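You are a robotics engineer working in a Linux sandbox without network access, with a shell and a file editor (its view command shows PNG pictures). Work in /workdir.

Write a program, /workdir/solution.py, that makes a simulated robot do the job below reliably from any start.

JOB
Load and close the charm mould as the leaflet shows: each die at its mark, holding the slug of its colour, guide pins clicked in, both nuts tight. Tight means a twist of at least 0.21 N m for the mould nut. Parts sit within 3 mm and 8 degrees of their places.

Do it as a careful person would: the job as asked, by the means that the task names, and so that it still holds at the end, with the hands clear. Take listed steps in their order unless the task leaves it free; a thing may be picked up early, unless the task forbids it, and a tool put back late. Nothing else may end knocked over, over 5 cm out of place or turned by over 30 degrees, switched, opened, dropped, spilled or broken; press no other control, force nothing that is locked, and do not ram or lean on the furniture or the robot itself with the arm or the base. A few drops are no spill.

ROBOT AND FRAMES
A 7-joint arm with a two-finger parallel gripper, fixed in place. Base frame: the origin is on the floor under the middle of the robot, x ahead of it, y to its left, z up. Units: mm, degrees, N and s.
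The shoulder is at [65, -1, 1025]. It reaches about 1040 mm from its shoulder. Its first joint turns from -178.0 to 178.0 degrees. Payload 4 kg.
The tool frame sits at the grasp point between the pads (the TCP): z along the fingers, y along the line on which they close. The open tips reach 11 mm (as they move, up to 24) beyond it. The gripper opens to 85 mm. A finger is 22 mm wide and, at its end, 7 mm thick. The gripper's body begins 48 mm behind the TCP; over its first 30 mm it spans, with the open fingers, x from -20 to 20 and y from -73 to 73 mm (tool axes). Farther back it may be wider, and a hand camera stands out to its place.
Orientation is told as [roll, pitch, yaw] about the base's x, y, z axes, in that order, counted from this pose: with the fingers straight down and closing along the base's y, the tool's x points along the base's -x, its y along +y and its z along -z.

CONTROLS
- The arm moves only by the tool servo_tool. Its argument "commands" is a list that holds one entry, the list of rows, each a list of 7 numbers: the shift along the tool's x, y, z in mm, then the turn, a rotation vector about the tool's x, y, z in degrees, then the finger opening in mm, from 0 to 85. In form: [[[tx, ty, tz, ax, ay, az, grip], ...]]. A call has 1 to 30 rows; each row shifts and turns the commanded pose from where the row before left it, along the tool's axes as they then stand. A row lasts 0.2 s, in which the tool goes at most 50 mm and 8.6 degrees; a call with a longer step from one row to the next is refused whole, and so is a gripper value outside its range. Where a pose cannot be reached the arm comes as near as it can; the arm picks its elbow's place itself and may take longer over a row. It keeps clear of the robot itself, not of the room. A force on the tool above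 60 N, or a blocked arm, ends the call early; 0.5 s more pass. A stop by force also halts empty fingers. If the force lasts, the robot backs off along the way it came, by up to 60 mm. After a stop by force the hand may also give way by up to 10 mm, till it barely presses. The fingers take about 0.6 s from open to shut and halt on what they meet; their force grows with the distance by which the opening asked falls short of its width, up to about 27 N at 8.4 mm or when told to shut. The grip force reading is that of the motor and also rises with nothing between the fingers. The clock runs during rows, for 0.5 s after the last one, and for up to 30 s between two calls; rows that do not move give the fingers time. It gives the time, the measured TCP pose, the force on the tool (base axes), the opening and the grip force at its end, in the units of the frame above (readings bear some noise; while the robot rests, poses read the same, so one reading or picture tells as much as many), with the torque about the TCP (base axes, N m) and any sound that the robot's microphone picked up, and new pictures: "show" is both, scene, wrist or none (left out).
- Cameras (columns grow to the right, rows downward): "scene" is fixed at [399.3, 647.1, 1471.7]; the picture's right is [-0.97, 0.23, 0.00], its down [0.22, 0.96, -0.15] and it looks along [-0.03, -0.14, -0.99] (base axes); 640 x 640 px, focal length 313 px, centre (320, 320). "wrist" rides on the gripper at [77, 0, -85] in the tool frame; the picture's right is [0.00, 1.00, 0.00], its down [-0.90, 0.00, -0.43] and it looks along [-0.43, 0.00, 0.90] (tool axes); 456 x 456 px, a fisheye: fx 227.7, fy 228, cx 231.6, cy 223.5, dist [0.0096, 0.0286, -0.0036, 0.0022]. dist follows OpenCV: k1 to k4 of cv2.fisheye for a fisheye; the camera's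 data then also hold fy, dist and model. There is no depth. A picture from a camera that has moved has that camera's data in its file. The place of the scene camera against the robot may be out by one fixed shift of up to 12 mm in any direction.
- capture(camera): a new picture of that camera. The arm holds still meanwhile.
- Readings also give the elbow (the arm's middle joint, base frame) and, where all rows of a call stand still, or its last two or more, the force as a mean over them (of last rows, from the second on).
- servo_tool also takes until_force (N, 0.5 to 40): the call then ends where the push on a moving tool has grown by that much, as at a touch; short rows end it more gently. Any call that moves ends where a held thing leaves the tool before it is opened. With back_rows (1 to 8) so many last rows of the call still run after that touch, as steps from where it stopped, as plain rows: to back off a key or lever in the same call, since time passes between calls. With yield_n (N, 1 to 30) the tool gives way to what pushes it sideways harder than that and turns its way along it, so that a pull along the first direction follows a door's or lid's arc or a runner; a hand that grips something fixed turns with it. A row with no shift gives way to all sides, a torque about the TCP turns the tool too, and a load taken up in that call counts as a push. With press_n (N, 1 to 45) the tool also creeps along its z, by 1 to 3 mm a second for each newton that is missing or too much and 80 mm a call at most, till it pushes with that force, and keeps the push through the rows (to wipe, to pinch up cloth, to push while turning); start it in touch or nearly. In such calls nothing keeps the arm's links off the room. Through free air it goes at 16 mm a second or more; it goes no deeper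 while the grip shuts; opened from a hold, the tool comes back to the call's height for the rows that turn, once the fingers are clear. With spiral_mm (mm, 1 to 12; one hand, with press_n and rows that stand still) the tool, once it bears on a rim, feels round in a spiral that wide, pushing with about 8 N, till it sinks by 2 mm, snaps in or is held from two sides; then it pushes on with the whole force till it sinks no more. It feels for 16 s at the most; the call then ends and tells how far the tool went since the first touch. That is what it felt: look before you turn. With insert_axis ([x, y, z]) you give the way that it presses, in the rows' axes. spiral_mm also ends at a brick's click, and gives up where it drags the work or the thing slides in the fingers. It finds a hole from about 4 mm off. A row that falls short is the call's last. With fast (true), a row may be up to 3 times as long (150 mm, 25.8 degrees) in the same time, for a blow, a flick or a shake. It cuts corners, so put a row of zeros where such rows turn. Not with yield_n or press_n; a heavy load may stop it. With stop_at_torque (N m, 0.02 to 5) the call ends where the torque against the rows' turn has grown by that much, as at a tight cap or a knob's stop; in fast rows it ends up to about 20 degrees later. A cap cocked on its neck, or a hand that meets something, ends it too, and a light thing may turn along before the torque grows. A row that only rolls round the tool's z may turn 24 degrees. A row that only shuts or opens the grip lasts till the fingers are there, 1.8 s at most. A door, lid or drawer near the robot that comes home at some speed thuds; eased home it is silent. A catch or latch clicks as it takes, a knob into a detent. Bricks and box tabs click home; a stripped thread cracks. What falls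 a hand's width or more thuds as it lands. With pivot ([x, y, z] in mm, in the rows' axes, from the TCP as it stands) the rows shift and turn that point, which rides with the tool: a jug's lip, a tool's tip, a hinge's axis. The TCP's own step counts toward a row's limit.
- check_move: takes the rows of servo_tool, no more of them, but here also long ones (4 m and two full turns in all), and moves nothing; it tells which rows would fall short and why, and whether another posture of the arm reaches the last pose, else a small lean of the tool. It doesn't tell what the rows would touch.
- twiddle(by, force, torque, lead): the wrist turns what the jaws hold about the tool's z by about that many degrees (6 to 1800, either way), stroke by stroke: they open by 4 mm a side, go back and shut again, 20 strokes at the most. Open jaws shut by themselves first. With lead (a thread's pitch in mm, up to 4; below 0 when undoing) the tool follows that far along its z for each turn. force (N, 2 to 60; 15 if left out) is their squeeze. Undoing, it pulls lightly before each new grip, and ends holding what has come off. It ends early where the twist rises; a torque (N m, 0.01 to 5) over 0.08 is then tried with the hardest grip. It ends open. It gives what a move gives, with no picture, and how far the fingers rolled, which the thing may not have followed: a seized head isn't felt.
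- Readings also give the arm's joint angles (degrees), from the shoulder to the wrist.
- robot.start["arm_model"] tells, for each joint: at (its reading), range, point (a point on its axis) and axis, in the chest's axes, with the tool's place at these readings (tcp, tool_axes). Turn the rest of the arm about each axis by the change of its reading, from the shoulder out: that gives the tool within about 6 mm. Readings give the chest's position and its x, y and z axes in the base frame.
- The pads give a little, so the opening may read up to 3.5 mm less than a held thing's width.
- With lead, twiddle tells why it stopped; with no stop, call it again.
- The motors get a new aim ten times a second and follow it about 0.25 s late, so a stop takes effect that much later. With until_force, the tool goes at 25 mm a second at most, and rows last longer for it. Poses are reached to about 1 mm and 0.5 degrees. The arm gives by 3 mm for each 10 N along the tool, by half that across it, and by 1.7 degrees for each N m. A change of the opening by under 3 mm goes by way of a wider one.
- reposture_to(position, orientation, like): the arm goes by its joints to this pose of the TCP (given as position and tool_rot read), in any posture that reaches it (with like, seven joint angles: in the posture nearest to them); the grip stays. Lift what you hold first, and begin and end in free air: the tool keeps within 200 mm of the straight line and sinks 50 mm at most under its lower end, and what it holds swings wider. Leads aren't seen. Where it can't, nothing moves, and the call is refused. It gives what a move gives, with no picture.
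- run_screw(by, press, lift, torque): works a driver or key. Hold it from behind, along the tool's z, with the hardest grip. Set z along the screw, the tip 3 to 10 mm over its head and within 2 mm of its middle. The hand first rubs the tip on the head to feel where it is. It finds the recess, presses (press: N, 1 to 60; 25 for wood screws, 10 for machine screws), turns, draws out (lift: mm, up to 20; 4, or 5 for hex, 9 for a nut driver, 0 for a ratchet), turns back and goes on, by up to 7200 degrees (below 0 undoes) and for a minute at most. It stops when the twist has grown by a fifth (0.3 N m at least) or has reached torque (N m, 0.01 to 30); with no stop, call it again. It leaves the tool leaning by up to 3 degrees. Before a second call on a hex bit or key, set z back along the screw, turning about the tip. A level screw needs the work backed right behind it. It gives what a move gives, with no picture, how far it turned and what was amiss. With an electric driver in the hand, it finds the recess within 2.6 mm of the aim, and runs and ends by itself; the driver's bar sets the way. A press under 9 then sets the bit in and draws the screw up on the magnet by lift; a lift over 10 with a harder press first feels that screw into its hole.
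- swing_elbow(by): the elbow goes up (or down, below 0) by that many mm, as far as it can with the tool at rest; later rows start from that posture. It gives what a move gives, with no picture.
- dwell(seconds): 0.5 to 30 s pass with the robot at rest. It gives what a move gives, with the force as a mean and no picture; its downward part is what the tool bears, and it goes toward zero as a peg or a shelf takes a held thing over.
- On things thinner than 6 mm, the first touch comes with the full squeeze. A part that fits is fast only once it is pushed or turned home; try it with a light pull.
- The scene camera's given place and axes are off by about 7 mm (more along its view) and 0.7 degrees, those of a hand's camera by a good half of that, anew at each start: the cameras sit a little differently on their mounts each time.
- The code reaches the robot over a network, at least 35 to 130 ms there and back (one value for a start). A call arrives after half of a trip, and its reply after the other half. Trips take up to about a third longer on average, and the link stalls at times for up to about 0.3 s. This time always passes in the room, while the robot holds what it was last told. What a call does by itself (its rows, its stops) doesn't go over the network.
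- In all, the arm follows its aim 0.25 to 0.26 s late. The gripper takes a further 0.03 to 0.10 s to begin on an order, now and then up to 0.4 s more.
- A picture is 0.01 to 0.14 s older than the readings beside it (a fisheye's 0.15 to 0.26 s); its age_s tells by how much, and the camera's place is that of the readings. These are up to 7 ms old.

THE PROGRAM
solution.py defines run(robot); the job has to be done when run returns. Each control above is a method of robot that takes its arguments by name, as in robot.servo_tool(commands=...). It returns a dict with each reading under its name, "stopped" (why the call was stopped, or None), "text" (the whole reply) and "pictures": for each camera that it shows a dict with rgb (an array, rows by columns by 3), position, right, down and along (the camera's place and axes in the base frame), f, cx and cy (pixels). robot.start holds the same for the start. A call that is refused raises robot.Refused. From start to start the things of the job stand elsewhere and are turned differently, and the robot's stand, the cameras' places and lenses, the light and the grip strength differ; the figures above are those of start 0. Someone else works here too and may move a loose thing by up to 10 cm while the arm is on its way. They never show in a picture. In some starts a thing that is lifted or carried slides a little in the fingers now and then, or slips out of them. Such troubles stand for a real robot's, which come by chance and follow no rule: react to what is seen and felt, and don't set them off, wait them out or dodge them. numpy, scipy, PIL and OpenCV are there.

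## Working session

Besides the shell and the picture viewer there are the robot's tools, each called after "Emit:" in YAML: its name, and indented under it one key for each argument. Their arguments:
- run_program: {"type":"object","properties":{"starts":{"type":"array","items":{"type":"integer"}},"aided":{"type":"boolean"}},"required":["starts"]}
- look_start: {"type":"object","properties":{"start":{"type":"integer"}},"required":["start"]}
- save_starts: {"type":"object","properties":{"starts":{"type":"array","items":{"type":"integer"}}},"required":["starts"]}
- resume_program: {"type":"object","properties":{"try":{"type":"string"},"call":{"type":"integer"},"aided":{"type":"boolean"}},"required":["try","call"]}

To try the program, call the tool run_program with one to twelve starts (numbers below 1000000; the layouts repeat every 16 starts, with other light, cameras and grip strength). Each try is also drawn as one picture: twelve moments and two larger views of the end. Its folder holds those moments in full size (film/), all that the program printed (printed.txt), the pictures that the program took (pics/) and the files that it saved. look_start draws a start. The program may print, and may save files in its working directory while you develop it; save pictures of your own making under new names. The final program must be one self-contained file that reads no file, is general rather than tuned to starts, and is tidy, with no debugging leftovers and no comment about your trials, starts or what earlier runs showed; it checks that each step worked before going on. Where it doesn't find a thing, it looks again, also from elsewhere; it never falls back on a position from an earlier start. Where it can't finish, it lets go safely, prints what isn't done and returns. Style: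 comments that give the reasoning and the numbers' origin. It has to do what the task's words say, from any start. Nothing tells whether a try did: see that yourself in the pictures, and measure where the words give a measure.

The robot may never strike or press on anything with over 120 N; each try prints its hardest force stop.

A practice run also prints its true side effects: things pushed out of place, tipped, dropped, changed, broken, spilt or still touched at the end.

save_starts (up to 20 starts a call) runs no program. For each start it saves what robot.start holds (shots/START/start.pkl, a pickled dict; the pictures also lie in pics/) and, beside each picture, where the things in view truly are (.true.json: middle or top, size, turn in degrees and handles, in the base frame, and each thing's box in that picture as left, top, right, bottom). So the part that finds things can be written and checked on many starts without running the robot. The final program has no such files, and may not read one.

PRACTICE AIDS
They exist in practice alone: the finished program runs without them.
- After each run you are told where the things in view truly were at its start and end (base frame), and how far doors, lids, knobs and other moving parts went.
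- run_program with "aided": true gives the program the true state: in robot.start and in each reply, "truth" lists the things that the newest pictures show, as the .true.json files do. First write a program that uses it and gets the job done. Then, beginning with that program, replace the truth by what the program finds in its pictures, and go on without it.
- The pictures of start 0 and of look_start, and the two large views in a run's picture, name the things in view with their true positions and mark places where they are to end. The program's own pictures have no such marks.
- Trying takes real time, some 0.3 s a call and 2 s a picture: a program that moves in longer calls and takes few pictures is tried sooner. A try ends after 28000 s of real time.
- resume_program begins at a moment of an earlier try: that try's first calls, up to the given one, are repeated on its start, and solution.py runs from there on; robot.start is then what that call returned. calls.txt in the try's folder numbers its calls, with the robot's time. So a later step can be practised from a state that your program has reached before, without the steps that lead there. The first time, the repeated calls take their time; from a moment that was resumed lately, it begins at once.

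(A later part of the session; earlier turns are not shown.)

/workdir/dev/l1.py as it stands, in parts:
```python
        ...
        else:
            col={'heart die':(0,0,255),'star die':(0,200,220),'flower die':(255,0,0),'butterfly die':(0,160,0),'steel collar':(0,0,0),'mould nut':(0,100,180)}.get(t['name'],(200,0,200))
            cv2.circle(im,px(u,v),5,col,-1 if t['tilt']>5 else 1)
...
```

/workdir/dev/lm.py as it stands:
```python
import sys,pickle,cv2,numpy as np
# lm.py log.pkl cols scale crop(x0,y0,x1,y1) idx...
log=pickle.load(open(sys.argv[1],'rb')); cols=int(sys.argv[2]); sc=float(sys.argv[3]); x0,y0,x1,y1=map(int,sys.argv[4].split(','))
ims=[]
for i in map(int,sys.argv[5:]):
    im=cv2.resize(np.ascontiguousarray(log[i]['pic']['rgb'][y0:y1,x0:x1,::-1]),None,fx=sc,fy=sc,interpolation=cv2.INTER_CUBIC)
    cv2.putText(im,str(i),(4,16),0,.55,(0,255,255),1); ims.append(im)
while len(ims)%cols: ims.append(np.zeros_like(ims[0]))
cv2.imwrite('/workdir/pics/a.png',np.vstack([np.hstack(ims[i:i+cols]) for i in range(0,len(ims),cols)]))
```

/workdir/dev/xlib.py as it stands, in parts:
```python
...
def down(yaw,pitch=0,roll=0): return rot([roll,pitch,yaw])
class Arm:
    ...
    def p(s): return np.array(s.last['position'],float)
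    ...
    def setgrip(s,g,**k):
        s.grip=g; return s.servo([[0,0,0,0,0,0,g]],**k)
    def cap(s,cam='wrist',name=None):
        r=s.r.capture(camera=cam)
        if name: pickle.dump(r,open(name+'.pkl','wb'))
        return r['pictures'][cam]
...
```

```bash
cd /workdir/dev; cat >> xlib.py <<'E'
class Arm2(Arm):
    """tracks the commanded pose"""
    def __init__(s,robot):
        super().__init__(robot); s.sync(); s.log=[]
    def sync(s): s.cp,s.cR=s.p,s.R
    def servo(s,rows,**k):
        s.last=s.r.servo_tool(commands=[rows],**k)
        for r in rows:
            s.cp=s.cp+s.cR@np.array(r[:3]); s.cR=s.cR@Rot.from_rotvec(r[3:6],degrees=True).as_matrix()
        if s.last['stopped'] or 'press_n' in k or 'yield_n' in k or any('reach' in x for x in s.last): s.sync()
        return s.last
    def go(s,p,R=None,grip=None,step=45,astep=8,still=0,**k):
        if R is None: R=s.cR
        if grip is not None: s.grip=grip
        rows=s.rows(np.array(p,float),R,s.cp,s.cR,s.grip,step,astep)+[[0,0,0,0,0,0,s.grip]]*still
        while len(rows)>30:
            s.servo(rows[:30]); rows=rows[30:]
        return s.servo(rows,**k)
    def still(s,n=2,**k): return s.servo([[0,0,0,0,0,0,s.grip]]*n,**k)
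    def shot(s,tag=''):
        pic=s.cap(); s.log.append(dict(tag=tag,pic=pic,read={k:v for k,v in s.last.items() if k!='pictures'}))
    def say(s,tag=''):
        l=s.last
        print(tag,l['clock'],l['position'],l['tool_rot'],'F',l.get('mean force',l['contact_force']),'T',l['ft_torque'],'w',l['grip_width'],l['finger_force'],{k:(v[:160] if isinstance(v,str) else v) for k,v in l.items() if k not in('clock','position','tool_rot','contact_force','ft_torque','grip_width','finger_force','stopped','text','pictures','joint angles','elbow','chest position','chest axes','truth','arm_model','mean force',"joints allow a turn about the tool's z of")} or '')
def fr(c,yaw):
    a=np.radians(yaw); ex=np.array([np.cos(a),np.sin(a),0]); ey=np.array([-ex[1],ex[0],0])
    return lambda x,y,z: np.array([c[0],c[1],z])+x*ex+y*ey
E
cat > x4.py <<'E'
def run(robot):
    a=Arm2(robot)
    B=fr([237,516],44); BY=-136
    def pick(xy,yaw,z,w,tag):
        a.go([*xy,900],down(yaw),grip=w); a.go([*xy,z],step=20); a.setgrip(0); a.say(tag+' grip')
        a.go([*xy,915],step=25,still=3); a.say('  lifted')
    def put(p,zabove,tag,press=10,w=40,yaw=BY,sp=3):
        a.go([p[0],p[1],915],down(yaw)); a.go([p[0],p[1],zabove],step=25,still=1); a.shot(tag); a.say('  above %s'%np.round(p,1))
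        a.go([p[0],p[1],zabove-40],step=3,until_force=4); a.say('  touch')
        a.still(3,press_n=press,spiral_mm=sp); a.say('  spiral')
        if w:
            a.setgrip(w); a.say('  open'); a.go([p[0],p[1],915],down(yaw),step=25)
    a.go([300,350,1000],down(-90))
    for xy,yaw,z,x,tag in [((447,190),-126,824,-72,'heart'),((368,298),-147,824,-24,'star'),((380,182),-136,815,72,'butterfly')]:
        pick(xy,yaw,z,48,tag); put(B(x,0,0),845,tag)
    for xy,x,tag in [((410,318),-72,'slug red'),((458,273),72,'slug green'),((492,226),-24,'slug y')]:
        pick(xy,-135,804+24-6,36,tag); put(B(x,0,0),856,tag,w=30)
    a.go(B(0,0,960),down(BY),grip=85,still=2); a.shot('dies')
    for xy,h in [((661,194),(-108,20)),((622,156),(108,-20))]:
        pick(xy,-135,845,30,'pin'); put(B(*h,0),868,'pin',press=30,w=25)
    a.go(B(0,0,960),down(BY),grip=85,still=2); a.shot('pins')
    pickle.dump(a.log,open('log.pkl','wb'))
E
cat xlib.py x4.py > ../solution.py
```

```text
(no output)
```

Emit:
run_program:
  starts: [8]

```text
start 8: the program ran to its end; ended at 223 s after 93 calls; force stops 0; side effects: none; picture: runs/006_start8/film.png
truly, at the start (base frame, mm): mould base middle [237.0, 516.0, 822.0], turned 44.0 degrees; heart die middle [447.0, 190.0, 800.0], turned 144.0 degrees; plastic slug middle [410.0, 318.0, 796.0], turned 116.0 degrees; star die middle [368.0, 298.0, 800.0], turned 33.0 degrees; plastic slug middle [492.0, 226.0, 796.0], turned 101.0 degrees; flower die middle [467.0, 127.0, 797.0], turned 68.0 degrees; plastic slug middle [385.0, 346.0, 796.0], turned -45.0 degrees; butterfly die middle [380.0, 182.0, 791.0], turned -46.0 degrees; plastic slug middle [458.0, 273.0, 796.0], turned -45.0 degrees; pressure plate middle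 [520.0, 322.0, 814.0], turned -45.0 degrees; steel collar middle [283.0, 308.0, 785.0], turned -103.0 degrees; steel collar middle [499.0, 93.0, 785.0], turned 126.0 degrees; guide pin middle [661.0, 194.0, 817.0], turned -45.0 degrees; mould nut middle [532.0, 126.0, 794.0], turned -45.0 degrees; guide pin middle [622.0, 156.0, 817.0], turned -45.0 degrees; mould nut middle [542.0, 60.0, 791.0], turned -24.0 degrees
truly, at the end (base frame, mm): mould base middle [237.0, 516.0, 822.0], turned 45.0 degrees; heart die middle [185.0, 465.0, 807.0], turned 135.0 degrees; plastic slug middle [186.0, 464.0, 821.0], turned 116.0 degrees; star die middle [220.0, 500.0, 807.0], turned 45.0 degrees; plastic slug middle [219.0, 500.0, 821.0], turned 98.0 degrees; flower die middle [467.0, 126.0, 797.0], turned 68.0 degrees; plastic slug middle [385.0, 347.0, 796.0], turned -45.0 degrees; butterfly die middle [288.0, 566.0, 807.0], turned -45.0 degrees; plastic slug middle [287.0, 565.0, 821.0], turned -46.0 degrees; pressure plate middle [520.0, 322.0, 814.0], turned -45.0 degrees; steel collar middle [283.0, 308.0, 785.0], turned -103.0 degrees; steel collar middle [499.0, 93.0, 785.0], turned 126.0 degrees; guide pin middle [146.0, 455.0, 824.0], turned -42.0 degrees; mould nut middle [532.0, 126.0, 794.0], turned -45.0 degrees; guide pin middle [328.0, 578.0, 824.0], turned -48.0 degrees; mould nut middle [542.0, 60.0, 790.0], turned -24.0 degrees
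, as far along as the tool got"}
  spiral 170.4 [220.9, 503.2, 843.4] [0.9, -0.9, -135.7] F [-0.31, -0.02, 7.95] T [-0.03, 0.0, 0.02] w 20.1 30.0 {'the tool went since the first touch': [2.6, 4.9, -2.0], 'stopped in row 3': 'it sank and bears again, or is held from two sides; the commanded pose is now the measured one'}
  open 171.4 [221.0, 504.3, 843.5] [0.9, -0.9, -135.7] F [-0.09, 0.04, -0.08] T [0.01, 0.0, 0.0] w 30.3 0.1 
pin grip 180.8 [661.2, 194.9, 845.3] [0.0, 0.2, -135.1] F [0.03, -0.07, 0.1] T [-0.03, 0.03, 0.01] w 10.3 30.0 
  lifted 182.6 [660.2, 195.1, 916.1] [0.0, 0.2, -135.1] F [0.04, -0.28, 0.12] T [0.03, -0.02, 0.01] w 10.3 29.7 
  above [145.4 455.4   0. ] 187.0 [144.6, 455.9, 867.1] [-0.1, 0.1, -136.0] F [0.3, -0.3, -0.5] T [-0.03, -0.01, 0.0] w 10.3 29.7 
  touch 188.8 [145.6, 455.4, 857.9] [0.0, 0.1, -136.0] F [0.8, -0.6, -1.7] T [-0.02, -0.04, 0.01] w 10.3 30.3 {'stopped in row 5': "the force on the tool changed by as much as was asked; the commanded pose now lies on the row's line, as far along as the tool got"}
  spiral 197.7 [146.2, 456.1, 840.4] [0.6, 0.1, -136.1] F [1.33, -2.26, 10.43] T [0.04, 0.0, 0.0] w 10.3 29.4 {'the tool went since the first touch': [0.5, 0.4, -16.7], 'heard': 'snap', 'stopped in row 3': 'it sank and bears again, or is held from two sides; the commanded pose is now the measured one'}
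  open 198.7 [144.1, 458.7, 842.4] [0.7, 0.3, -136.0] F [-3.0, 2.53, 1.7] T [-0.12, -0.15, -0.03] w 24.0 0.1 
pin grip 207.0 [623.5, 156.5, 844.5] [0.1, 0.1, -134.9] F [-0.1, -0.08, -0.04] T [-0.01, 0.0, 0.0] w 10.1 29.5 
  lifted 208.8 [622.5, 155.2, 913.6] [0.1, 0.1, -134.9] F [-0.06, 0.02, 0.07] T [0.01, -0.01, 0.0] w 10.1 29.9 
  above [328.6 576.6   0. ] 212.9 [326.3, 576.7, 866.8] [-0.2, -0.1, -135.9] F [0.3, 0.2, 0.3] T [0.03, -0.03, 0.04] w 10.1 30.0 
  touch 214.6 [327.6, 577.0, 861.2] [-0.3, 0.0, -136.0] F [0.6, -0.9, 0.6] T [0.01, 0.02, 0.02] w 10.1 29.7 {'stopped in row 5': "the force on the tool changed by as much as was asked; the commanded pose now lies on the row's line, as far along as the tool got"}
  spiral 219.0 [329.7, 578.8, 840.6] [-0.6, 0.1, -135.8] F [-0.3, -1.17, 12.59] T [0.04, -0.05, 0.01] w 10.1 29.4 {'the tool went since the first touch': [2.2, 1.6, -21.0], 'heard': 'snap', 'stopped in row 3': 'it sank and bears again, or is held from two sides; the commanded pose is now the measured one'}
  open 220.0 [334.3, 574.8, 840.5] [-0.8, 0.1, -136.0] F [2.64, -5.84, 2.5] T [0.27, 0.21, 0.11] w 23.2 0.1
```

```bash
cat /workdir/runs/006*/printed.txt | cut -c1-250 | head -36
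```

```text
heart grip 7.7 [447.9, 189.2, 823.3] [-0.1, 0.1, -125.9] F [0.23, -0.02, 0.15] T [0.01, 0.0, 0.01] w 32.0 29.9 
  lifted 9.7 [446.8, 189.7, 913.8] [-0.1, 0.1, -125.9] F [0.13, 0.07, -0.09] T [-0.02, 0.03, -0.02] w 32.0 29.4 
  above [185.2 466.    0. ] 15.0 [186.4, 466.4, 843.5] [0.1, -0.1, -136.0] F [0.0, 0.4, -0.9] T [-0.03, 0.04, 0.01] w 32.0 30.2 
  touch 17.0 [185.6, 465.9, 830.6] [0.0, -0.1, -136.0] F [0.5, -0.2, 0.6] T [-0.01, 0.03, 0.01] w 32.0 29.9 {'stopped in row 6': "the force on the tool changed by as much as was asked; the commanded pose now lies on the row's line, as far along as th
  spiral 25.3 [185.4, 465.0, 830.8] [-0.8, 1.0, -134.3] F [0.37, -0.3, 7.19] T [0.04, 0.01, -0.04] w 32.0 30.2 {'the tool went since the first touch': [0.0, -0.7, 0.4], 'stopped in row 3': 'it sank and bears again, or is held from two sides; the comm
  open 26.3 [185.5, 464.8, 830.6] [-0.8, 1.0, -134.3] F [-0.23, 0.26, 0.19] T [0.01, 0.01, 0.0] w 40.4 0.1 
star grip 32.4 [367.5, 297.3, 822.6] [0.1, 0.0, -146.9] F [0.13, 0.08, 0.03] T [-0.02, -0.01, 0.01] w 32.0 29.2 
  lifted 34.4 [368.2, 296.8, 914.3] [0.1, 0.0, -146.9] F [-0.04, -0.46, -0.1] T [-0.02, -0.05, 0.0] w 32.0 30.0 
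  above [219.7 499.3   0. ] 39.2 [218.9, 499.2, 845.4] [0.1, -0.1, -135.9] F [0.5, -1.8, -0.3] T [0.03, -0.02, 0.01] w 32.0 30.2 
  touch 40.7 [219.6, 499.1, 838.2] [0.1, -0.1, -135.9] F [-0.3, 0.3, -0.2] T [0.03, -0.02, 0.02] w 32.0 30.4 {'stopped in row 4': "the force on the tool changed by as much as was asked; the commanded pose now lies on the row's line, as far along as t
  spiral 58.2 [218.4, 497.9, 829.8] [0.1, 1.4, -136.2] F [0.59, 0.26, 6.8] T [0.15, -0.13, 0.13] w 32.0 30.1 {'the tool went since the first touch': [-1.1, -1.2, 0.3]}
  open 59.7 [218.8, 497.9, 829.8] [0.1, 1.4, -136.2] F [-0.1, 0.07, -0.02] T [0.0, 0.01, 0.01] w 40.6 0.0 
butterfly grip 66.0 [378.0, 177.5, 815.1] [0.3, -1.5, -135.4] F [0.29, 0.14, 0.09] T [-0.01, -0.01, -0.01] w 31.6 29.9 
  lifted 68.0 [377.8, 178.1, 913.9] [0.3, -1.3, -135.4] F [-0.05, 0.22, 0.02] T [-0.01, 0.01, -0.01] w 31.6 29.5 
  above [288.8 566.    0. ] 72.6 [284.3, 561.7, 839.0] [0.1, -1.1, -135.5] F [1.0, 1.9, 0.4] T [0.1, -0.05, -0.05] w 31.6 29.5 
  touch 74.3 [284.1, 561.7, 831.1] [0.2, -1.1, -135.5] F [-0.7, 1.0, 0.3] T [0.0, 0.0, -0.01] w 31.6 30.6 {'stopped in row 5': "the force on the tool changed by as much as was asked; the commanded pose now lies on the row's line, as far along as the 
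  spiral 83.7 [283.6, 563.1, 831.3] [1.1, -1.6, -136.1] F [-0.31, 0.97, 7.44] T [0.02, 0.0, 0.03] w 31.6 29.7 {'the tool went since the first touch': [-0.5, 1.2, 0.3], 'stopped in row 3': 'it sank and bears again, or is held from two sides; the comma
  open 85.6 [282.6, 564.2, 830.7] [1.1, -1.7, -136.1] F [-0.21, -0.16, 0.08] T [-0.01, -0.01, 0.01] w 40.6 0.1 
slug red grip 91.6 [410.7, 318.7, 822.4] [-0.1, -0.1, -135.1] F [0.01, -0.3, 0.29] T [-0.01, 0.03, -0.03] w 20.9 29.8 
  lifted 93.6 [410.1, 318.8, 913.8] [-0.1, -0.1, -135.1] F [0.11, -0.09, 0.12] T [-0.01, 0.0, 0.0] w 20.9 29.7 
  above [185.2 466.    0. ] 98.3 [184.4, 468.2, 853.6] [-0.1, -0.1, -136.2] F [-0.1, 0.6, 0.3] T [-0.01, -0.02, -0.02] w 20.9 29.8 
  touch 99.6 [184.4, 468.4, 852.5] [-0.1, -0.1, -136.2] F [-0.1, 0.3, -0.4] T [0.0, 0.02, -0.02] w 20.9 29.7 {'stopped in row 3': "the force on the tool changed by as much as was asked; the commanded pose now lies on the row's line, as far along as t
  spiral 105.2 [185.8, 464.7, 847.3] [-0.2, -0.2, -136.2] F [-0.27, -1.15, 7.44] T [-0.03, -0.03, -0.01] w 20.9 29.2 {'the tool went since the first touch': [1.3, -3.9, -4.9], 'stopped in row 3': 'it sank and bears again, or is held from two sides; t
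  open 106.2 [185.7, 465.0, 847.2] [-0.2, -0.2, -136.2] F [0.21, -0.31, 0.38] T [0.02, -0.02, -0.01] w 30.5 0.0 
slug green grip 112.3 [458.5, 273.9, 822.3] [-0.1, 0.2, -134.9] F [-0.21, -0.28, 0.22] T [0.0, 0.03, -0.02] w 20.6 30.1 
  lifted 114.3 [458.2, 274.1, 914.8] [-0.1, 0.2, -134.9] F [-0.06, 0.05, 0.1] T [-0.01, 0.01, -0.01] w 20.6 29.1 
  above [288.8 566.    0. ] 119.4 [289.7, 566.3, 855.5] [0.0, 0.3, -135.9] F [0.0, -0.4, -0.8] T [-0.06, 0.02, -0.04] w 20.6 29.8 
  touch 121.1 [289.2, 566.2, 847.0] [0.0, 0.3, -135.9] F [0.6, 0.5, 0.5] T [0.0, 0.02, 0.01] w 20.6 29.8 {'stopped in row 5': "the force on the tool changed by as much as was asked; the commanded pose now lies on the row's line, as far along as the t
  spiral 138.3 [287.8, 565.8, 846.6] [0.2, 0.5, -136.8] F [-0.52, 0.43, 7.79] T [-0.09, -0.1, 0.01] w 20.6 30.0 {'the tool went since the first touch': [-1.3, -0.6, -0.1]}
  open 139.9 [287.6, 565.7, 846.7] [0.2, 0.5, -136.8] F [0.2, -0.04, 0.28] T [-0.03, 0.01, 0.01] w 30.2 0.1 
slug y grip 146.7 [494.4, 228.7, 813.2] [-0.2, -0.2, -134.0] F [0.3, -0.66, 1.77] T [-0.02, -0.03, 0.02] w 20.7 30.3 
  lifted 148.8 [494.9, 229.5, 905.0] [-0.3, -0.3, -134.0] F [-0.26, 0.1, 0.29] T [0.03, 0.02, -0.02] w 20.7 29.8 
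  above [219.7 499.3   0. ] 154.1 [218.1, 497.7, 848.9] [-0.1, -0.3, -135.1] F [-1.4, -0.1, 0.3] T [-0.01, -0.01, -0.02] w 20.1 29.6 
  touch 155.5 [218.4, 498.3, 845.5] [-0.1, -0.3, -135.1] F [0.1, 0.8, 1.9] T [-0.01, 0.01, 0.02] w 20.1 29.7 {'stopped in row 3': "the force on the tool changed by as much as was asked; the commanded pose now lies on the row's line, as far along as t
  spiral 170.4 [220.9, 503.2, 843.4] [0.9, -0.9, -135.7] F [-0.31, -0.02, 7.95] T [-0.03, 0.0, 0.02] w 20.1 30.0 {'the tool went since the first touch': [2.6, 4.9, -2.0], 'stopped in row 3': 'it sank and bears again, or is held from two sides; the co
  open 171.4 [221.0, 504.3, 843.5] [0.9, -0.9, -135.7] F [-0.09, 0.04, -0.08] T [0.01, 0.0, 0.0] w 30.3 0.1 
```

```bash
cd /workdir/dev; cat > x5.py <<'E'
def run(robot):
    a=Arm2(robot)
    B=fr([237,516.4],44.6); BY=-135.4
    def fix(p,R=None):
        if np.linalg.norm(a.p-a.cp)>1.3: a.sync(); a.go(p,R)
    def pick(xy,yaw,z,w,tag):
        a.go([*xy,900],down(yaw),grip=w); fix([*xy,900],down(yaw)); a.go([*xy,z],step=20); a.setgrip(0); a.say(tag+' grip')
        a.go([*xy,930],step=25,still=3); a.say('  lifted')
    def put(p,zabove,tag,press=10,w=40,yaw=BY,sp=3,seat=0):
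        a.go([p[0],p[1],930],down(yaw)); a.go([p[0],p[1],zabove],step=25,still=2); a.shot(tag); a.say('  above %s'%np.round(p,1))
        a.go([p[0],p[1],zabove-50],step=5,until_force=4); a.say('  touch')
        if a.p[2]>seat+2: a.still(3,press_n=press,spiral_mm=sp); a.say('  spiral')
        if a.p[2]>seat+2 and w: a.go(a.p-[0,0,40],step=5,until_force=4); a.say('  touch')
        if w:
            a.setgrip(w); a.say('  open'); a.go([p[0],p[1],930],down(yaw),step=25)
    pick((520,322),-45,838,40,'plate'); put(B(0,0,0),910,'plate',seat=867.5)
    a.go(B(0,0,960),down(BY),grip=85,still=2); a.shot('plate on')
    for xy,h in [((283,308),(-112,-17)),((499,93),(112,17))]:
        pick(xy,-135,806,36,'collar'); put(B(*h,0),896,'collar',w=30,seat=862.5)
    a.go(B(0,0,960),down(BY),grip=85,still=2); a.shot('collars on')
    pick((532,126),-135,814.5,44,'nut'); put(B(-112,-17,0),896,'nut',w=0,seat=887,press=6)
    a.shot('nut on')
    for i in range(3):
        a.last=robot.twiddle(by=180,force=15,torque=0.25,lead=1.25); a.say('twiddle'); a.sync(); a.shot('tw')
        print([t for t in a.log[-1]['read'].get('truth',[]) if 'nut' in t['name']])
    pickle.dump(a.log,open('log.pkl','wb'))
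E
cat xlib.py x5.py > ../solution.py; tail -2 ../runs/006_start8/calls.txt
```

```text
92 222.8 s servo_tool
93 222.8 s capture
```

Emit:
resume_program:
  try: "006_start8"
  call: 92
  aided: true

```text
start 8: the program ran to its end; ended at 366 s after 58 calls; force stops 0; side effects: md base is still touched; picture: runs/007_start8/film.png
truly, at the start (base frame, mm): mould base middle [237.0, 516.0, 822.0], turned 44.0 degrees; heart die middle [447.0, 190.0, 800.0], turned 144.0 degrees; plastic slug middle [410.0, 318.0, 796.0], turned 116.0 degrees; star die middle [368.0, 298.0, 800.0], turned 33.0 degrees; plastic slug middle [492.0, 226.0, 796.0], turned 101.0 degrees; flower die middle [467.0, 127.0, 797.0], turned 68.0 degrees; plastic slug middle [385.0, 346.0, 796.0], turned -45.0 degrees; butterfly die middle [380.0, 182.0, 791.0], turned -46.0 degrees; plastic slug middle [458.0, 273.0, 796.0], turned -45.0 degrees; pressure plate middle [520.0, 322.0, 814.0], turned -45.0 degrees; steel collar middle [283.0, 308.0, 785.0], turned -103.0 degrees; steel collar middle [499.0, 93.0, 785.0], turned 126.0 degrees; guide pin middle [661.0, 194.0, 817.0], turned -45.0 degrees; mould nut middle [532.0, 126.0, 794.0], turned -45.0 degrees; guide pin middle [622.0, 156.0, 817.0], turned -45.0 degrees; mould nut middle [542.0, 60.0, 791.0], turned -24.0 degrees
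truly, at the end (base frame, mm): mould base middle [237.0, 514.0, 822.0], turned 46.0 degrees; heart die middle [187.0, 463.0, 807.0], turned 136.0 degrees; plastic slug middle [186.0, 463.0, 821.0], turned 121.0 degrees; star die middle [220.0, 497.0, 807.0], turned 46.0 degrees; plastic slug middle [477.0, 246.0, 796.0], turned 102.0 degrees; flower die middle [465.0, 129.0, 796.0], turned 61.0 degrees; plastic slug middle [369.0, 366.0, 796.0], turned -46.0 degrees; butterfly die middle [286.0, 566.0, 807.0], turned -44.0 degrees; plastic slug middle [437.0, 277.0, 796.0], turned -112.0 degrees; pressure plate middle [339.0, 469.0, 796.0], turned -138.0 degrees; steel collar middle [171.0, 421.0, 811.0], turned -114.0 degrees; steel collar middle [303.0, 607.0, 811.0], turned 111.0 degrees; guide pin middle [641.0, 220.0, 817.0], turned -44.0 degrees; mould nut middle [533.0, 134.0, 794.0], turned -44.0 degrees; guide pin middle [604.0, 180.0, 817.0], turned -44.0 degrees; mould nut middle [540.0, 62.0, 790.0], turned -15.0 degrees
6, -0.1, -8.0], 'stopped in row 3': 'it sank and bears again, or is held from two sides; the commanded pose is now the measured one'}
  touch 339.6 [303.8, 607.5, 880.3] [-0.3, 0.7, -135.5] F [-0.3, -0.7, 0.1] T [0.05, -0.04, 0.0] w 18.6 29.5 {'stopped in row 2': "the force on the tool changed by as much as was asked; the commanded pose now lies on the row's line, as far along as the tool got"}
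  open 340.6 [303.9, 607.5, 880.5] [-0.4, 0.7, -135.5] F [0.04, 0.08, 0.05] T [-0.02, -0.02, 0.0] w 29.6 0.0 
nut grip 350.1 [535.4, 124.8, 823.7] [0.5, 0.7, -135.3] F [-0.94, -0.22, 16.89] T [-0.01, 0.02, 0.02] w 0.1 24.1 {'stopped in row 1': 'the held thing left the tool; the commanded pose is now the measured one'}
  lifted 352.3 [531.9, 125.1, 930.4] [0.6, 0.8, -135.2] F [0.08, -0.01, 0.06] T [0.0, -0.03, 0.0] w 0.1 24.5 
  above [169.2 425.7   0. ] 358.0 [168.0, 426.1, 897.2] [0.0, 0.1, -135.5] F [-0.12, 0.36, -0.01] T [-0.01, 0.01, 0.03] w 0.1 24.6 
  touch 359.5 [168.2, 425.2, 887.4] [0.0, 0.1, -135.5] F [-0.6, -1.3, -0.1] T [0.01, 0.0, 0.0] w 0.1 24.3 {'stopped in row 4': "the force on the tool changed by as much as was asked; the commanded pose now lies on the row's line, as far along as the tool got"}
twiddle 361.7 [168.2, 425.3, 887.4] [0.0, 0.1, -135.5] F [-0.09, -0.1, 0.13] T [0.01, 0.01, -0.02] w 0.1 23.9 {'fingers rolled': 0.0, 'strokes': 0}
[{'name': 'mould nut', 'centre': [533.0, 134.0, 794.0], 'size': [28.0, 28.0, 11.0], 'yaw': -44.0, 'tilt': 0, 'foot_top_z': [789.0, 800.0]}, {'name': 'mould nut', 'centre': [540.0, 62.0, 790.0], 'size': [28.0, 28.0, 11.0], 'yaw': -15.0, 'tilt': 21, 'foot_top_z': [778.0, 801.0]}]
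twiddle 363.9 [168.2, 425.3, 887.4] [0.0, 0.1, -135.5] F [0.22, -0.18, 0.19] T [0.0, 0.0, -0.04] w 0.1 24.0 {'fingers rolled': 0.0, 'strokes': 0}
[{'name': 'mould nut', 'centre': [533.0, 134.0, 794.0], 'size': [28.0, 28.0, 11.0], 'yaw': -44.0, 'tilt': 0, 'foot_top_z': [789.0, 800.0]}, {'name': 'mould nut', 'centre': [540.0, 62.0, 790.0], 'size': [28.0, 28.0, 11.0], 'yaw': -15.0, 'tilt': 21, 'foot_top_z': [778.0, 801.0]}]
twiddle 366.1 [168.2, 425.4, 887.4] [0.0, 0.1, -135.5] F [-0.04, 0.0, 0.31] T [-0.01, -0.02, 0.02] w 0.1 24.5 {'fingers rolled': 0.0, 'strokes': 0}
[{'name': 'mould nut', 'centre': [533.0, 134.0, 794.0], 'size': [28.0, 28.0, 11.0], 'yaw': -44.0, 'tilt': 0, 'foot_top_z': [789.0, 800.0]}, {'name': 'mould nut', 'centre': [540.0, 62.0, 790.0], 'size': [28.0, 28.0, 11.0], 'yaw': -15.0, 'tilt': 21, 'foot_top_z': [778.0, 801.0]}]
```

```bash
cat /workdir/runs/007*/printed.txt | cut -c1-330 | head -50
```

```text
plate grip 254.2 [521.1, 323.5, 838.4] [0.2, -0.2, -45.3] F [0.46, 0.34, 0.04] T [0.17, -0.02, -0.02] w 18.0 29.7 
  lifted 256.2 [519.5, 324.9, 929.3] [0.1, -0.3, -45.3] F [-0.02, -0.29, -3.48] T [-0.08, -0.05, -0.02] w 18.0 30.1 
  above [237.  516.4   0. ] 260.4 [239.2, 519.6, 908.2] [0.0, 0.0, -135.4] F [0.15, 0.27, -4.42] T [-0.05, 0.03, -0.01] w 18.0 29.6 
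  touch 261.8 [239.4, 520.5, 899.9] [0.0, 0.0, -135.4] F [-0.3, 0.9, -4.3] T [-0.06, 0.08, -0.03] w 18.0 30.3 {'stopped in row 4': "the force on the tool changed by as much as was asked; the commanded pose now lies on the row's line, as far along as the tool got"}
  spiral 281.0 [239.3, 518.0, 884.1] [0.2, 0.3, -135.4] F [-0.94, -1.3, 3.62] T [0.17, -0.11, -0.09] w 18.0 29.9 {'the tool went since the first touch': [1.1, -2.1, -0.5]}
  touch 281.8 [238.8, 517.3, 884.1] [0.2, 0.1, -135.3] F [0.1, 0.3, -1.2] T [-0.08, 0.09, -0.02] w 18.0 30.2 {'stopped in row 1': "the force on the tool changed by as much as was asked; the commanded pose now lies on the row's line, as far along as the tool got"}
  open 282.8 [239.3, 518.4, 884.5] [0.2, 0.1, -135.3] F [-0.15, -0.86, 0.01] T [0.01, 0.02, 0.04] w 40.5 0.0 
collar grip 290.6 [281.3, 307.9, 806.4] [0.2, -0.2, -135.0] F [-0.2, 0.01, 0.17] T [-0.04, 0.01, -0.01] w 18.9 29.3 
  lifted 292.8 [282.3, 307.6, 932.4] [0.2, -0.2, -135.0] F [-0.24, 0.1, 0.44] T [0.01, -0.02, 0.02] w 18.9 30.2 
  above [169.2 425.7   0. ] 297.1 [166.9, 425.3, 896.1] [0.0, -0.2, -135.4] F [-0.25, -0.01, -0.18] T [-0.03, 0.0, 0.02] w 18.1 29.9 
  touch 298.5 [168.6, 425.4, 889.6] [0.0, -0.3, -135.4] F [0.3, -0.7, 0.1] T [0.03, 0.0, 0.0] w 18.1 29.5 {'stopped in row 4': "the force on the tool changed by as much as was asked; the commanded pose now lies on the row's line, as far along as the tool got"}
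  spiral 310.4 [170.0, 420.1, 832.1] [0.4, 0.7, -135.5] F [0.27, 0.07, 5.58] T [-0.01, 0.01, 0.04] w 18.1 30.0 {'the tool went since the first touch': [1.5, -5.4, -57.6], 'stopped in row 3': 'it sank and bears again, or is held from two sides; the commanded pose is now the measured one'}
  open 311.4 [170.0, 420.2, 832.0] [0.4, 0.7, -135.5] F [0.0, 0.01, -0.08] T [-0.03, -0.02, 0.0] w 29.7 0.0 
collar grip 319.0 [501.2, 92.1, 804.8] [0.1, 0.0, -135.3] F [0.16, 0.25, 0.65] T [-0.02, -0.05, -0.01] w 19.6 29.7 
  lifted 321.2 [500.0, 92.2, 928.2] [0.1, 0.0, -135.3] F [0.15, -0.01, 0.49] T [0.02, -0.02, -0.02] w 19.6 29.2 
  above [304.8 607.1   0. ] 325.8 [308.8, 607.1, 894.1] [0.1, 0.0, -135.6] F [0.09, 0.3, -0.46] T [0.02, 0.01, 0.0] w 19.6 29.7 
  touch 327.2 [308.9, 607.3, 888.2] [0.1, 0.0, -135.6] F [-0.1, 0.4, 0.5] T [-0.03, 0.0, -0.01] w 19.6 30.3 {'stopped in row 4': "the force on the tool changed by as much as was asked; the commanded pose now lies on the row's line, as far along as the tool got"}
  spiral 338.6 [303.8, 607.5, 880.2] [-0.3, 0.7, -135.5] F [-0.43, -0.61, 7.35] T [0.04, -0.06, 0.02] w 18.6 30.6 {'the tool went since the first touch': [-5.6, -0.1, -8.0], 'stopped in row 3': 'it sank and bears again, or is held from two sides; the commanded pose is now the measured one'}
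  touch 339.6 [303.8, 607.5, 880.3] [-0.3, 0.7, -135.5] F [-0.3, -0.7, 0.1] T [0.05, -0.04, 0.0] w 18.6 29.5 {'stopped in row 2': "the force on the tool changed by as much as was asked; the commanded pose now lies on the row's line, as far along as the tool got"}
  open 340.6 [303.9, 607.5, 880.5] [-0.4, 0.7, -135.5] F [0.04, 0.08, 0.05] T [-0.02, -0.02, 0.0] w 29.6 0.0 
nut grip 350.1 [535.4, 124.8, 823.7] [0.5, 0.7, -135.3] F [-0.94, -0.22, 16.89] T [-0.01, 0.02, 0.02] w 0.1 24.1 {'stopped in row 1': 'the held thing left the tool; the commanded pose is now the measured one'}
  lifted 352.3 [531.9, 125.1, 930.4] [0.6, 0.8, -135.2] F [0.08, -0.01, 0.06] T [0.0, -0.03, 0.0] w 0.1 24.5 
  above [169.2 425.7   0. ] 358.0 [168.0, 426.1, 897.2] [0.0, 0.1, -135.5] F [-0.12, 0.36, -0.01] T [-0.01, 0.01, 0.03] w 0.1 24.6 
  touch 359.5 [168.2, 425.2, 887.4] [0.0, 0.1, -135.5] F [-0.6, -1.3, -0.1] T [0.01, 0.0, 0.0] w 0.1 24.3 {'stopped in row 4': "the force on the tool changed by as much as was asked; the commanded pose now lies on the row's line, as far along as the tool got"}
twiddle 361.7 [168.2, 425.3, 887.4] [0.0, 0.1, -135.5] F [-0.09, -0.1, 0.13] T [0.01, 0.01, -0.02] w 0.1 23.9 {'fingers rolled': 0.0, 'strokes': 0}
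[{'name': 'mould nut', 'centre': [533.0, 134.0, 794.0], 'size': [28.0, 28.0, 11.0], 'yaw': -44.0, 'tilt': 0, 'foot_top_z': [789.0, 800.0]}, {'name': 'mould nut', 'centre': [540.0, 62.0, 790.0], 'size': [28.0, 28.0, 11.0], 'yaw': -15.0, 'tilt': 21, 'foot_top_z': [778.0, 801.0]}]
twiddle 363.9 [168.2, 425.3, 887.4] [0.0, 0.1, -135.5] F [0.22, -0.18, 0.19] T [0.0, 0.0, -0.04] w 0.1 24.0 {'fingers rolled': 0.0, 'strokes': 0}
[{'name': 'mould nut', 'centre': [533.0, 134.0, 794.0], 'size': [28.0, 28.0, 11.0], 'yaw': -44.0, 'tilt': 0, 'foot_top_z': [789.0, 800.0]}, {'name': 'mould nut', 'centre': [540.0, 62.0, 790.0], 'size': [28.0, 28.0, 11.0], 'yaw': -15.0, 'tilt': 21, 'foot_top_z': [778.0, 801.0]}]
twiddle 366.1 [168.2, 425.4, 887.4] [0.0, 0.1, -135.5] F [-0.04, 0.0, 0.31] T [-0.01, -0.02, 0.02] w 0.1 24.5 {'fingers rolled': 0.0, 'strokes': 0}
[{'name': 'mould nut', 'centre': [533.0, 134.0, 794.0], 'size': [28.0, 28.0, 11.0], 'yaw': -44.0, 'tilt': 0, 'foot_top_z': [789.0, 800.0]}, {'name': 'mould nut', 'centre': [540.0, 62.0, 790.0], 'size': [28.0, 28.0, 11.0], 'yaw': -15.0, 'tilt': 21, 'foot_top_z': [778.0, 801.0]}]
```

View /workdir/runs/007_start8/film.png

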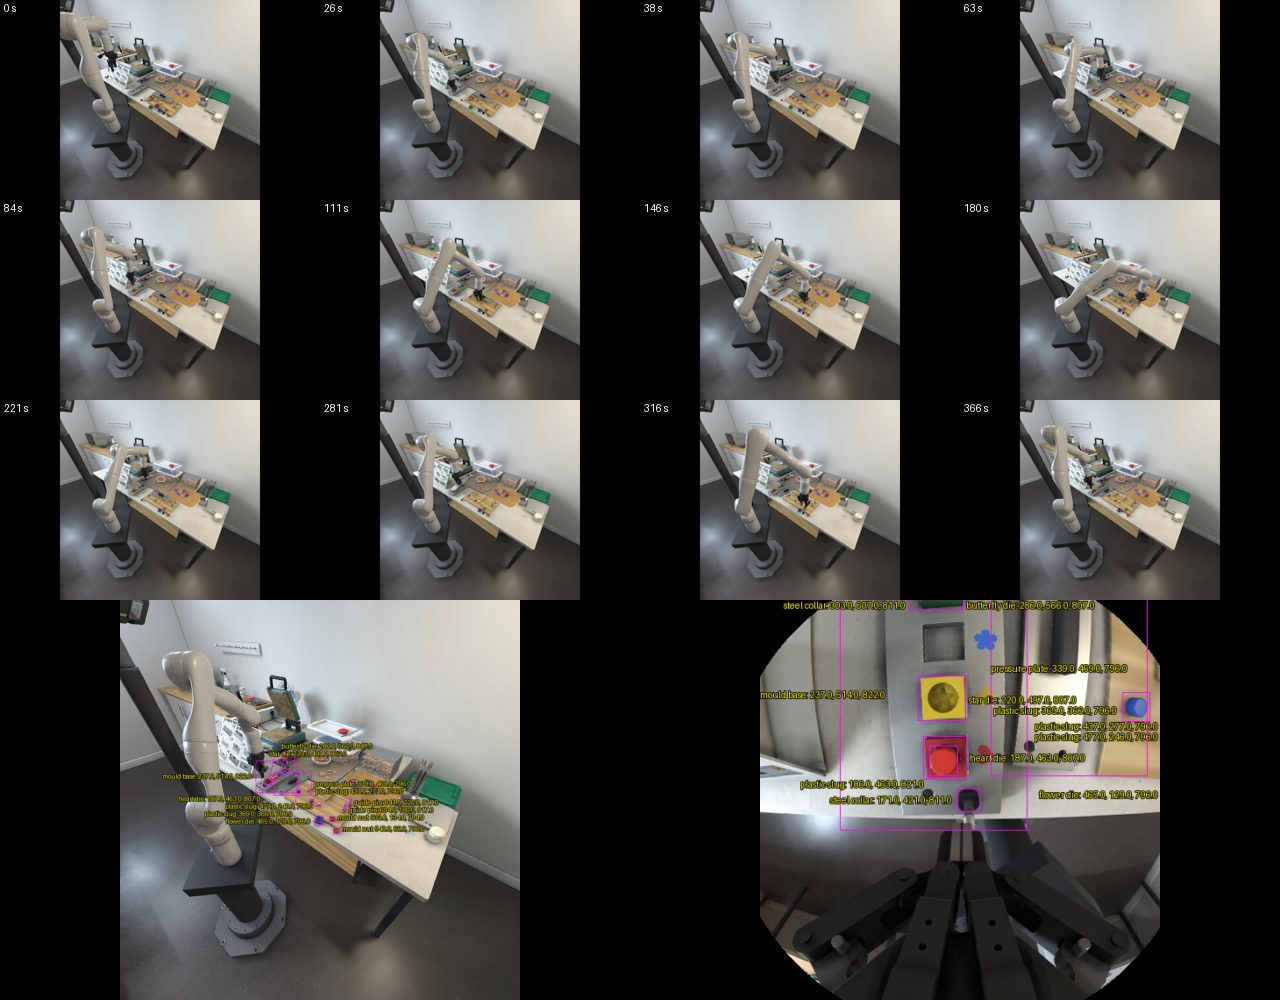

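```bash
cd /workdir; python3 dev/lm.py runs/007_start8/log.pkl 3 1.1 0,60,456,400 0 1 2; cp pics/a.png pics/b.png; python3 dev/lm.py runs/006_start8/log.pkl 4 2 140,200,330,380 0 1 2 3 4 5 7 8; head -3 runs/007_start8/calls.txt; sed -n '88,96p' runs/007_start8/calls.txt
```

```text
1 3.0 s servo_tool
2 4.8 s servo_tool
3 6.2 s servo_tool
88 226.6 s servo_tool
89 243.8 s servo_tool
90 245.4 s servo_tool
91 246.6 s servo_tool
92 248.2 s servo_tool
93 251.0 s servo_tool
94 251.8 s servo_tool
95 253.2 s servo_tool
96 254.2 s servo_tool
```

View /workdir/pics/a.png

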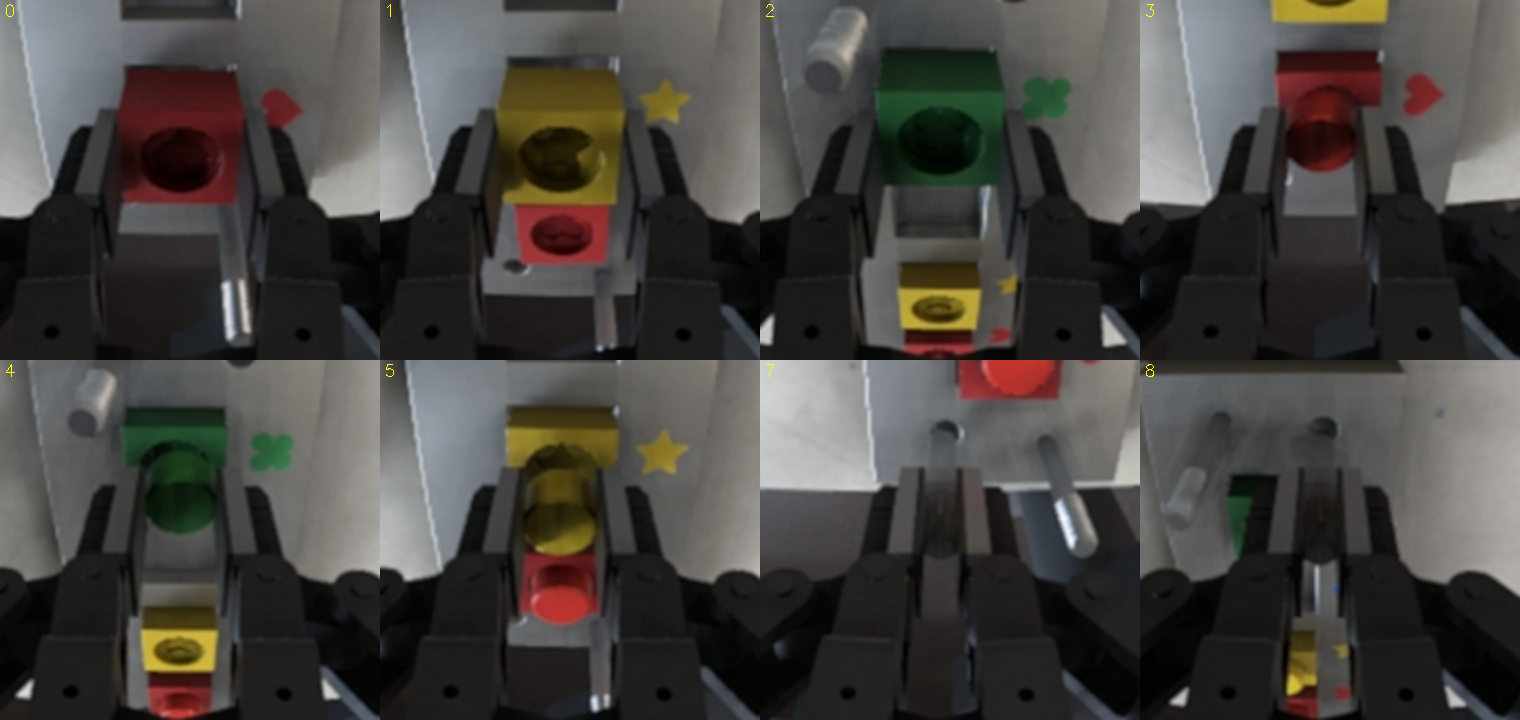

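View /workdir/pics/b.png

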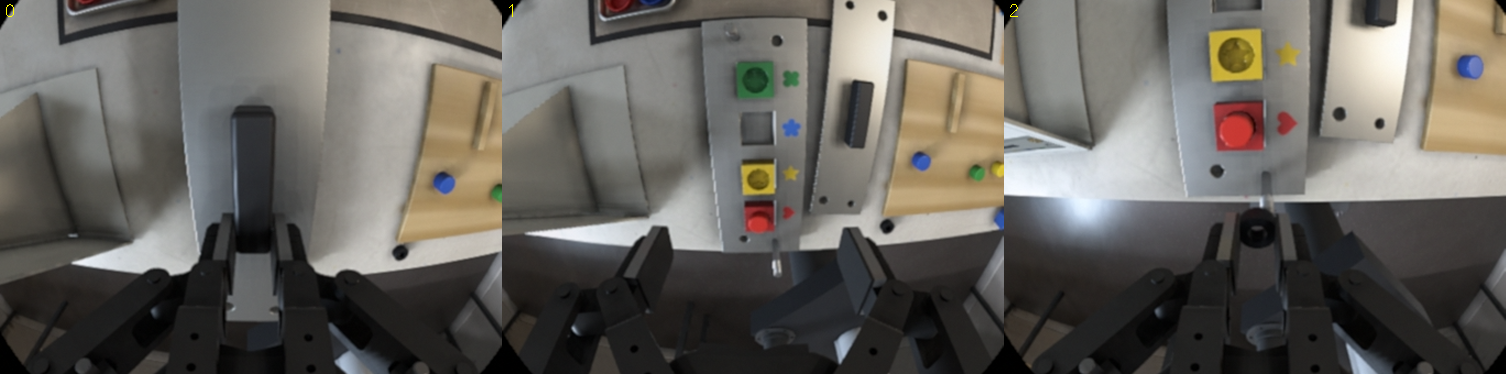

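```bash
cd /workdir/dev; cat > x6.py <<'E'
def run(robot):
    a=Arm2(robot)
    def truth(name,cam='wrist'):
        r=robot.capture(camera=cam); a.log.append(dict(pic=r['pictures'][cam],read={k:v for k,v in a.last.items() if k!='pictures'}))
        return [t for t in r['truth'] if name in t['name']]
    T=robot.start['truth']
    b=[t for t in T if t['name']=='mould base'][0]; n=[t for t in T if t['name']=='mould nut' and t['yaw'] in(-45,-44)][0]
    mode={237:0,162:1,236:2}[int(b['centre'][0])]
    B=fr(b['centre'],b['yaw'])
    S=min([B(112,17,0),B(-112,-17,0)],key=np.linalg.norm) if mode<2 else max([B(112,17,0),B(-112,-17,0)],key=np.linalg.norm)
    def rep():
        t=truth('mould'); print('     ',[(x['name'][6:],x['centre'],x['yaw'],x['tilt'],x['foot_top_z']) for x in t if np.linalg.norm(np.array(x['centre'][:2])-S[:2])<130])
    lean=25 if mode==2 else 0
    Y=-120
    R=down(Y,lean); z=R[:,2]
    # nut centre lies 18.5 mm past the TCP
    d=18.5 if lean==0 else 15
    c=np.array(n['centre'],float)+[0,0,0.5+(0 if lean==0 else 2)]
    a.go([300,350,1000],down(-90))
    a.go(c-d*z+[0,0,80],R,grip=44); a.go(c-d*z,step=20); a.setgrip(0); a.say('grip')
    a.go(a.cp+[0,0,110],step=30)
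    off=c-a.last['position'][0]*0
    top=S+[0,0,863.5+5.5+(0 if lean==0 else 2)]
    a.go(top-d*z+[0,0,40]); a.go(top-d*z+[0,0,5],still=1); a.say('above'); rep()
    a.go(a.cp-[0,0,30],step=4,until_force=3); a.say('touch'); rep()
    ax=list(R.T@[0,0,-1.])
    a.still(3,press_n=6,spiral_mm=3,**({} if lean==0 else dict(insert_axis=ax))); a.say('spiral'); rep()
    if mode==0:
        for by in (90,360,720,1800):
            a.last=robot.twiddle(by=by,force=15,torque=0.25,lead=1.25); a.say('twiddle'); a.sync(); rep()
    else:
        a.sync()
        piv=[0,0,d]
        for i in range(8):
            ax=a.cR.T@[0,0,-1.]
            k=5 if i==0 else 10
            rows=[[0,0,0,0,0,0,0]]*(i>0)+[[*(ax*1.25*8/360),*(ax*8),0]]*k
            a.last=robot.servo_tool(commands=[rows],pivot=piv,stop_at_torque=0.25); a.say('turn')
            rows=[[0,0,0,0,0,0,38]]+[[0,0,0,*(-ax*8),38]]*10
            a.last=robot.servo_tool(commands=[rows],pivot=piv); a.say(' back'); a.sync()
            if i%2==0: rep()
    a.setgrip(44); a.go(a.cp+[0,0,60]); rep()
    pickle.dump(a.log,open('log.pkl','wb'))
E
cat xlib.py x6.py > ../solution.py
```

```text
(no output)
```

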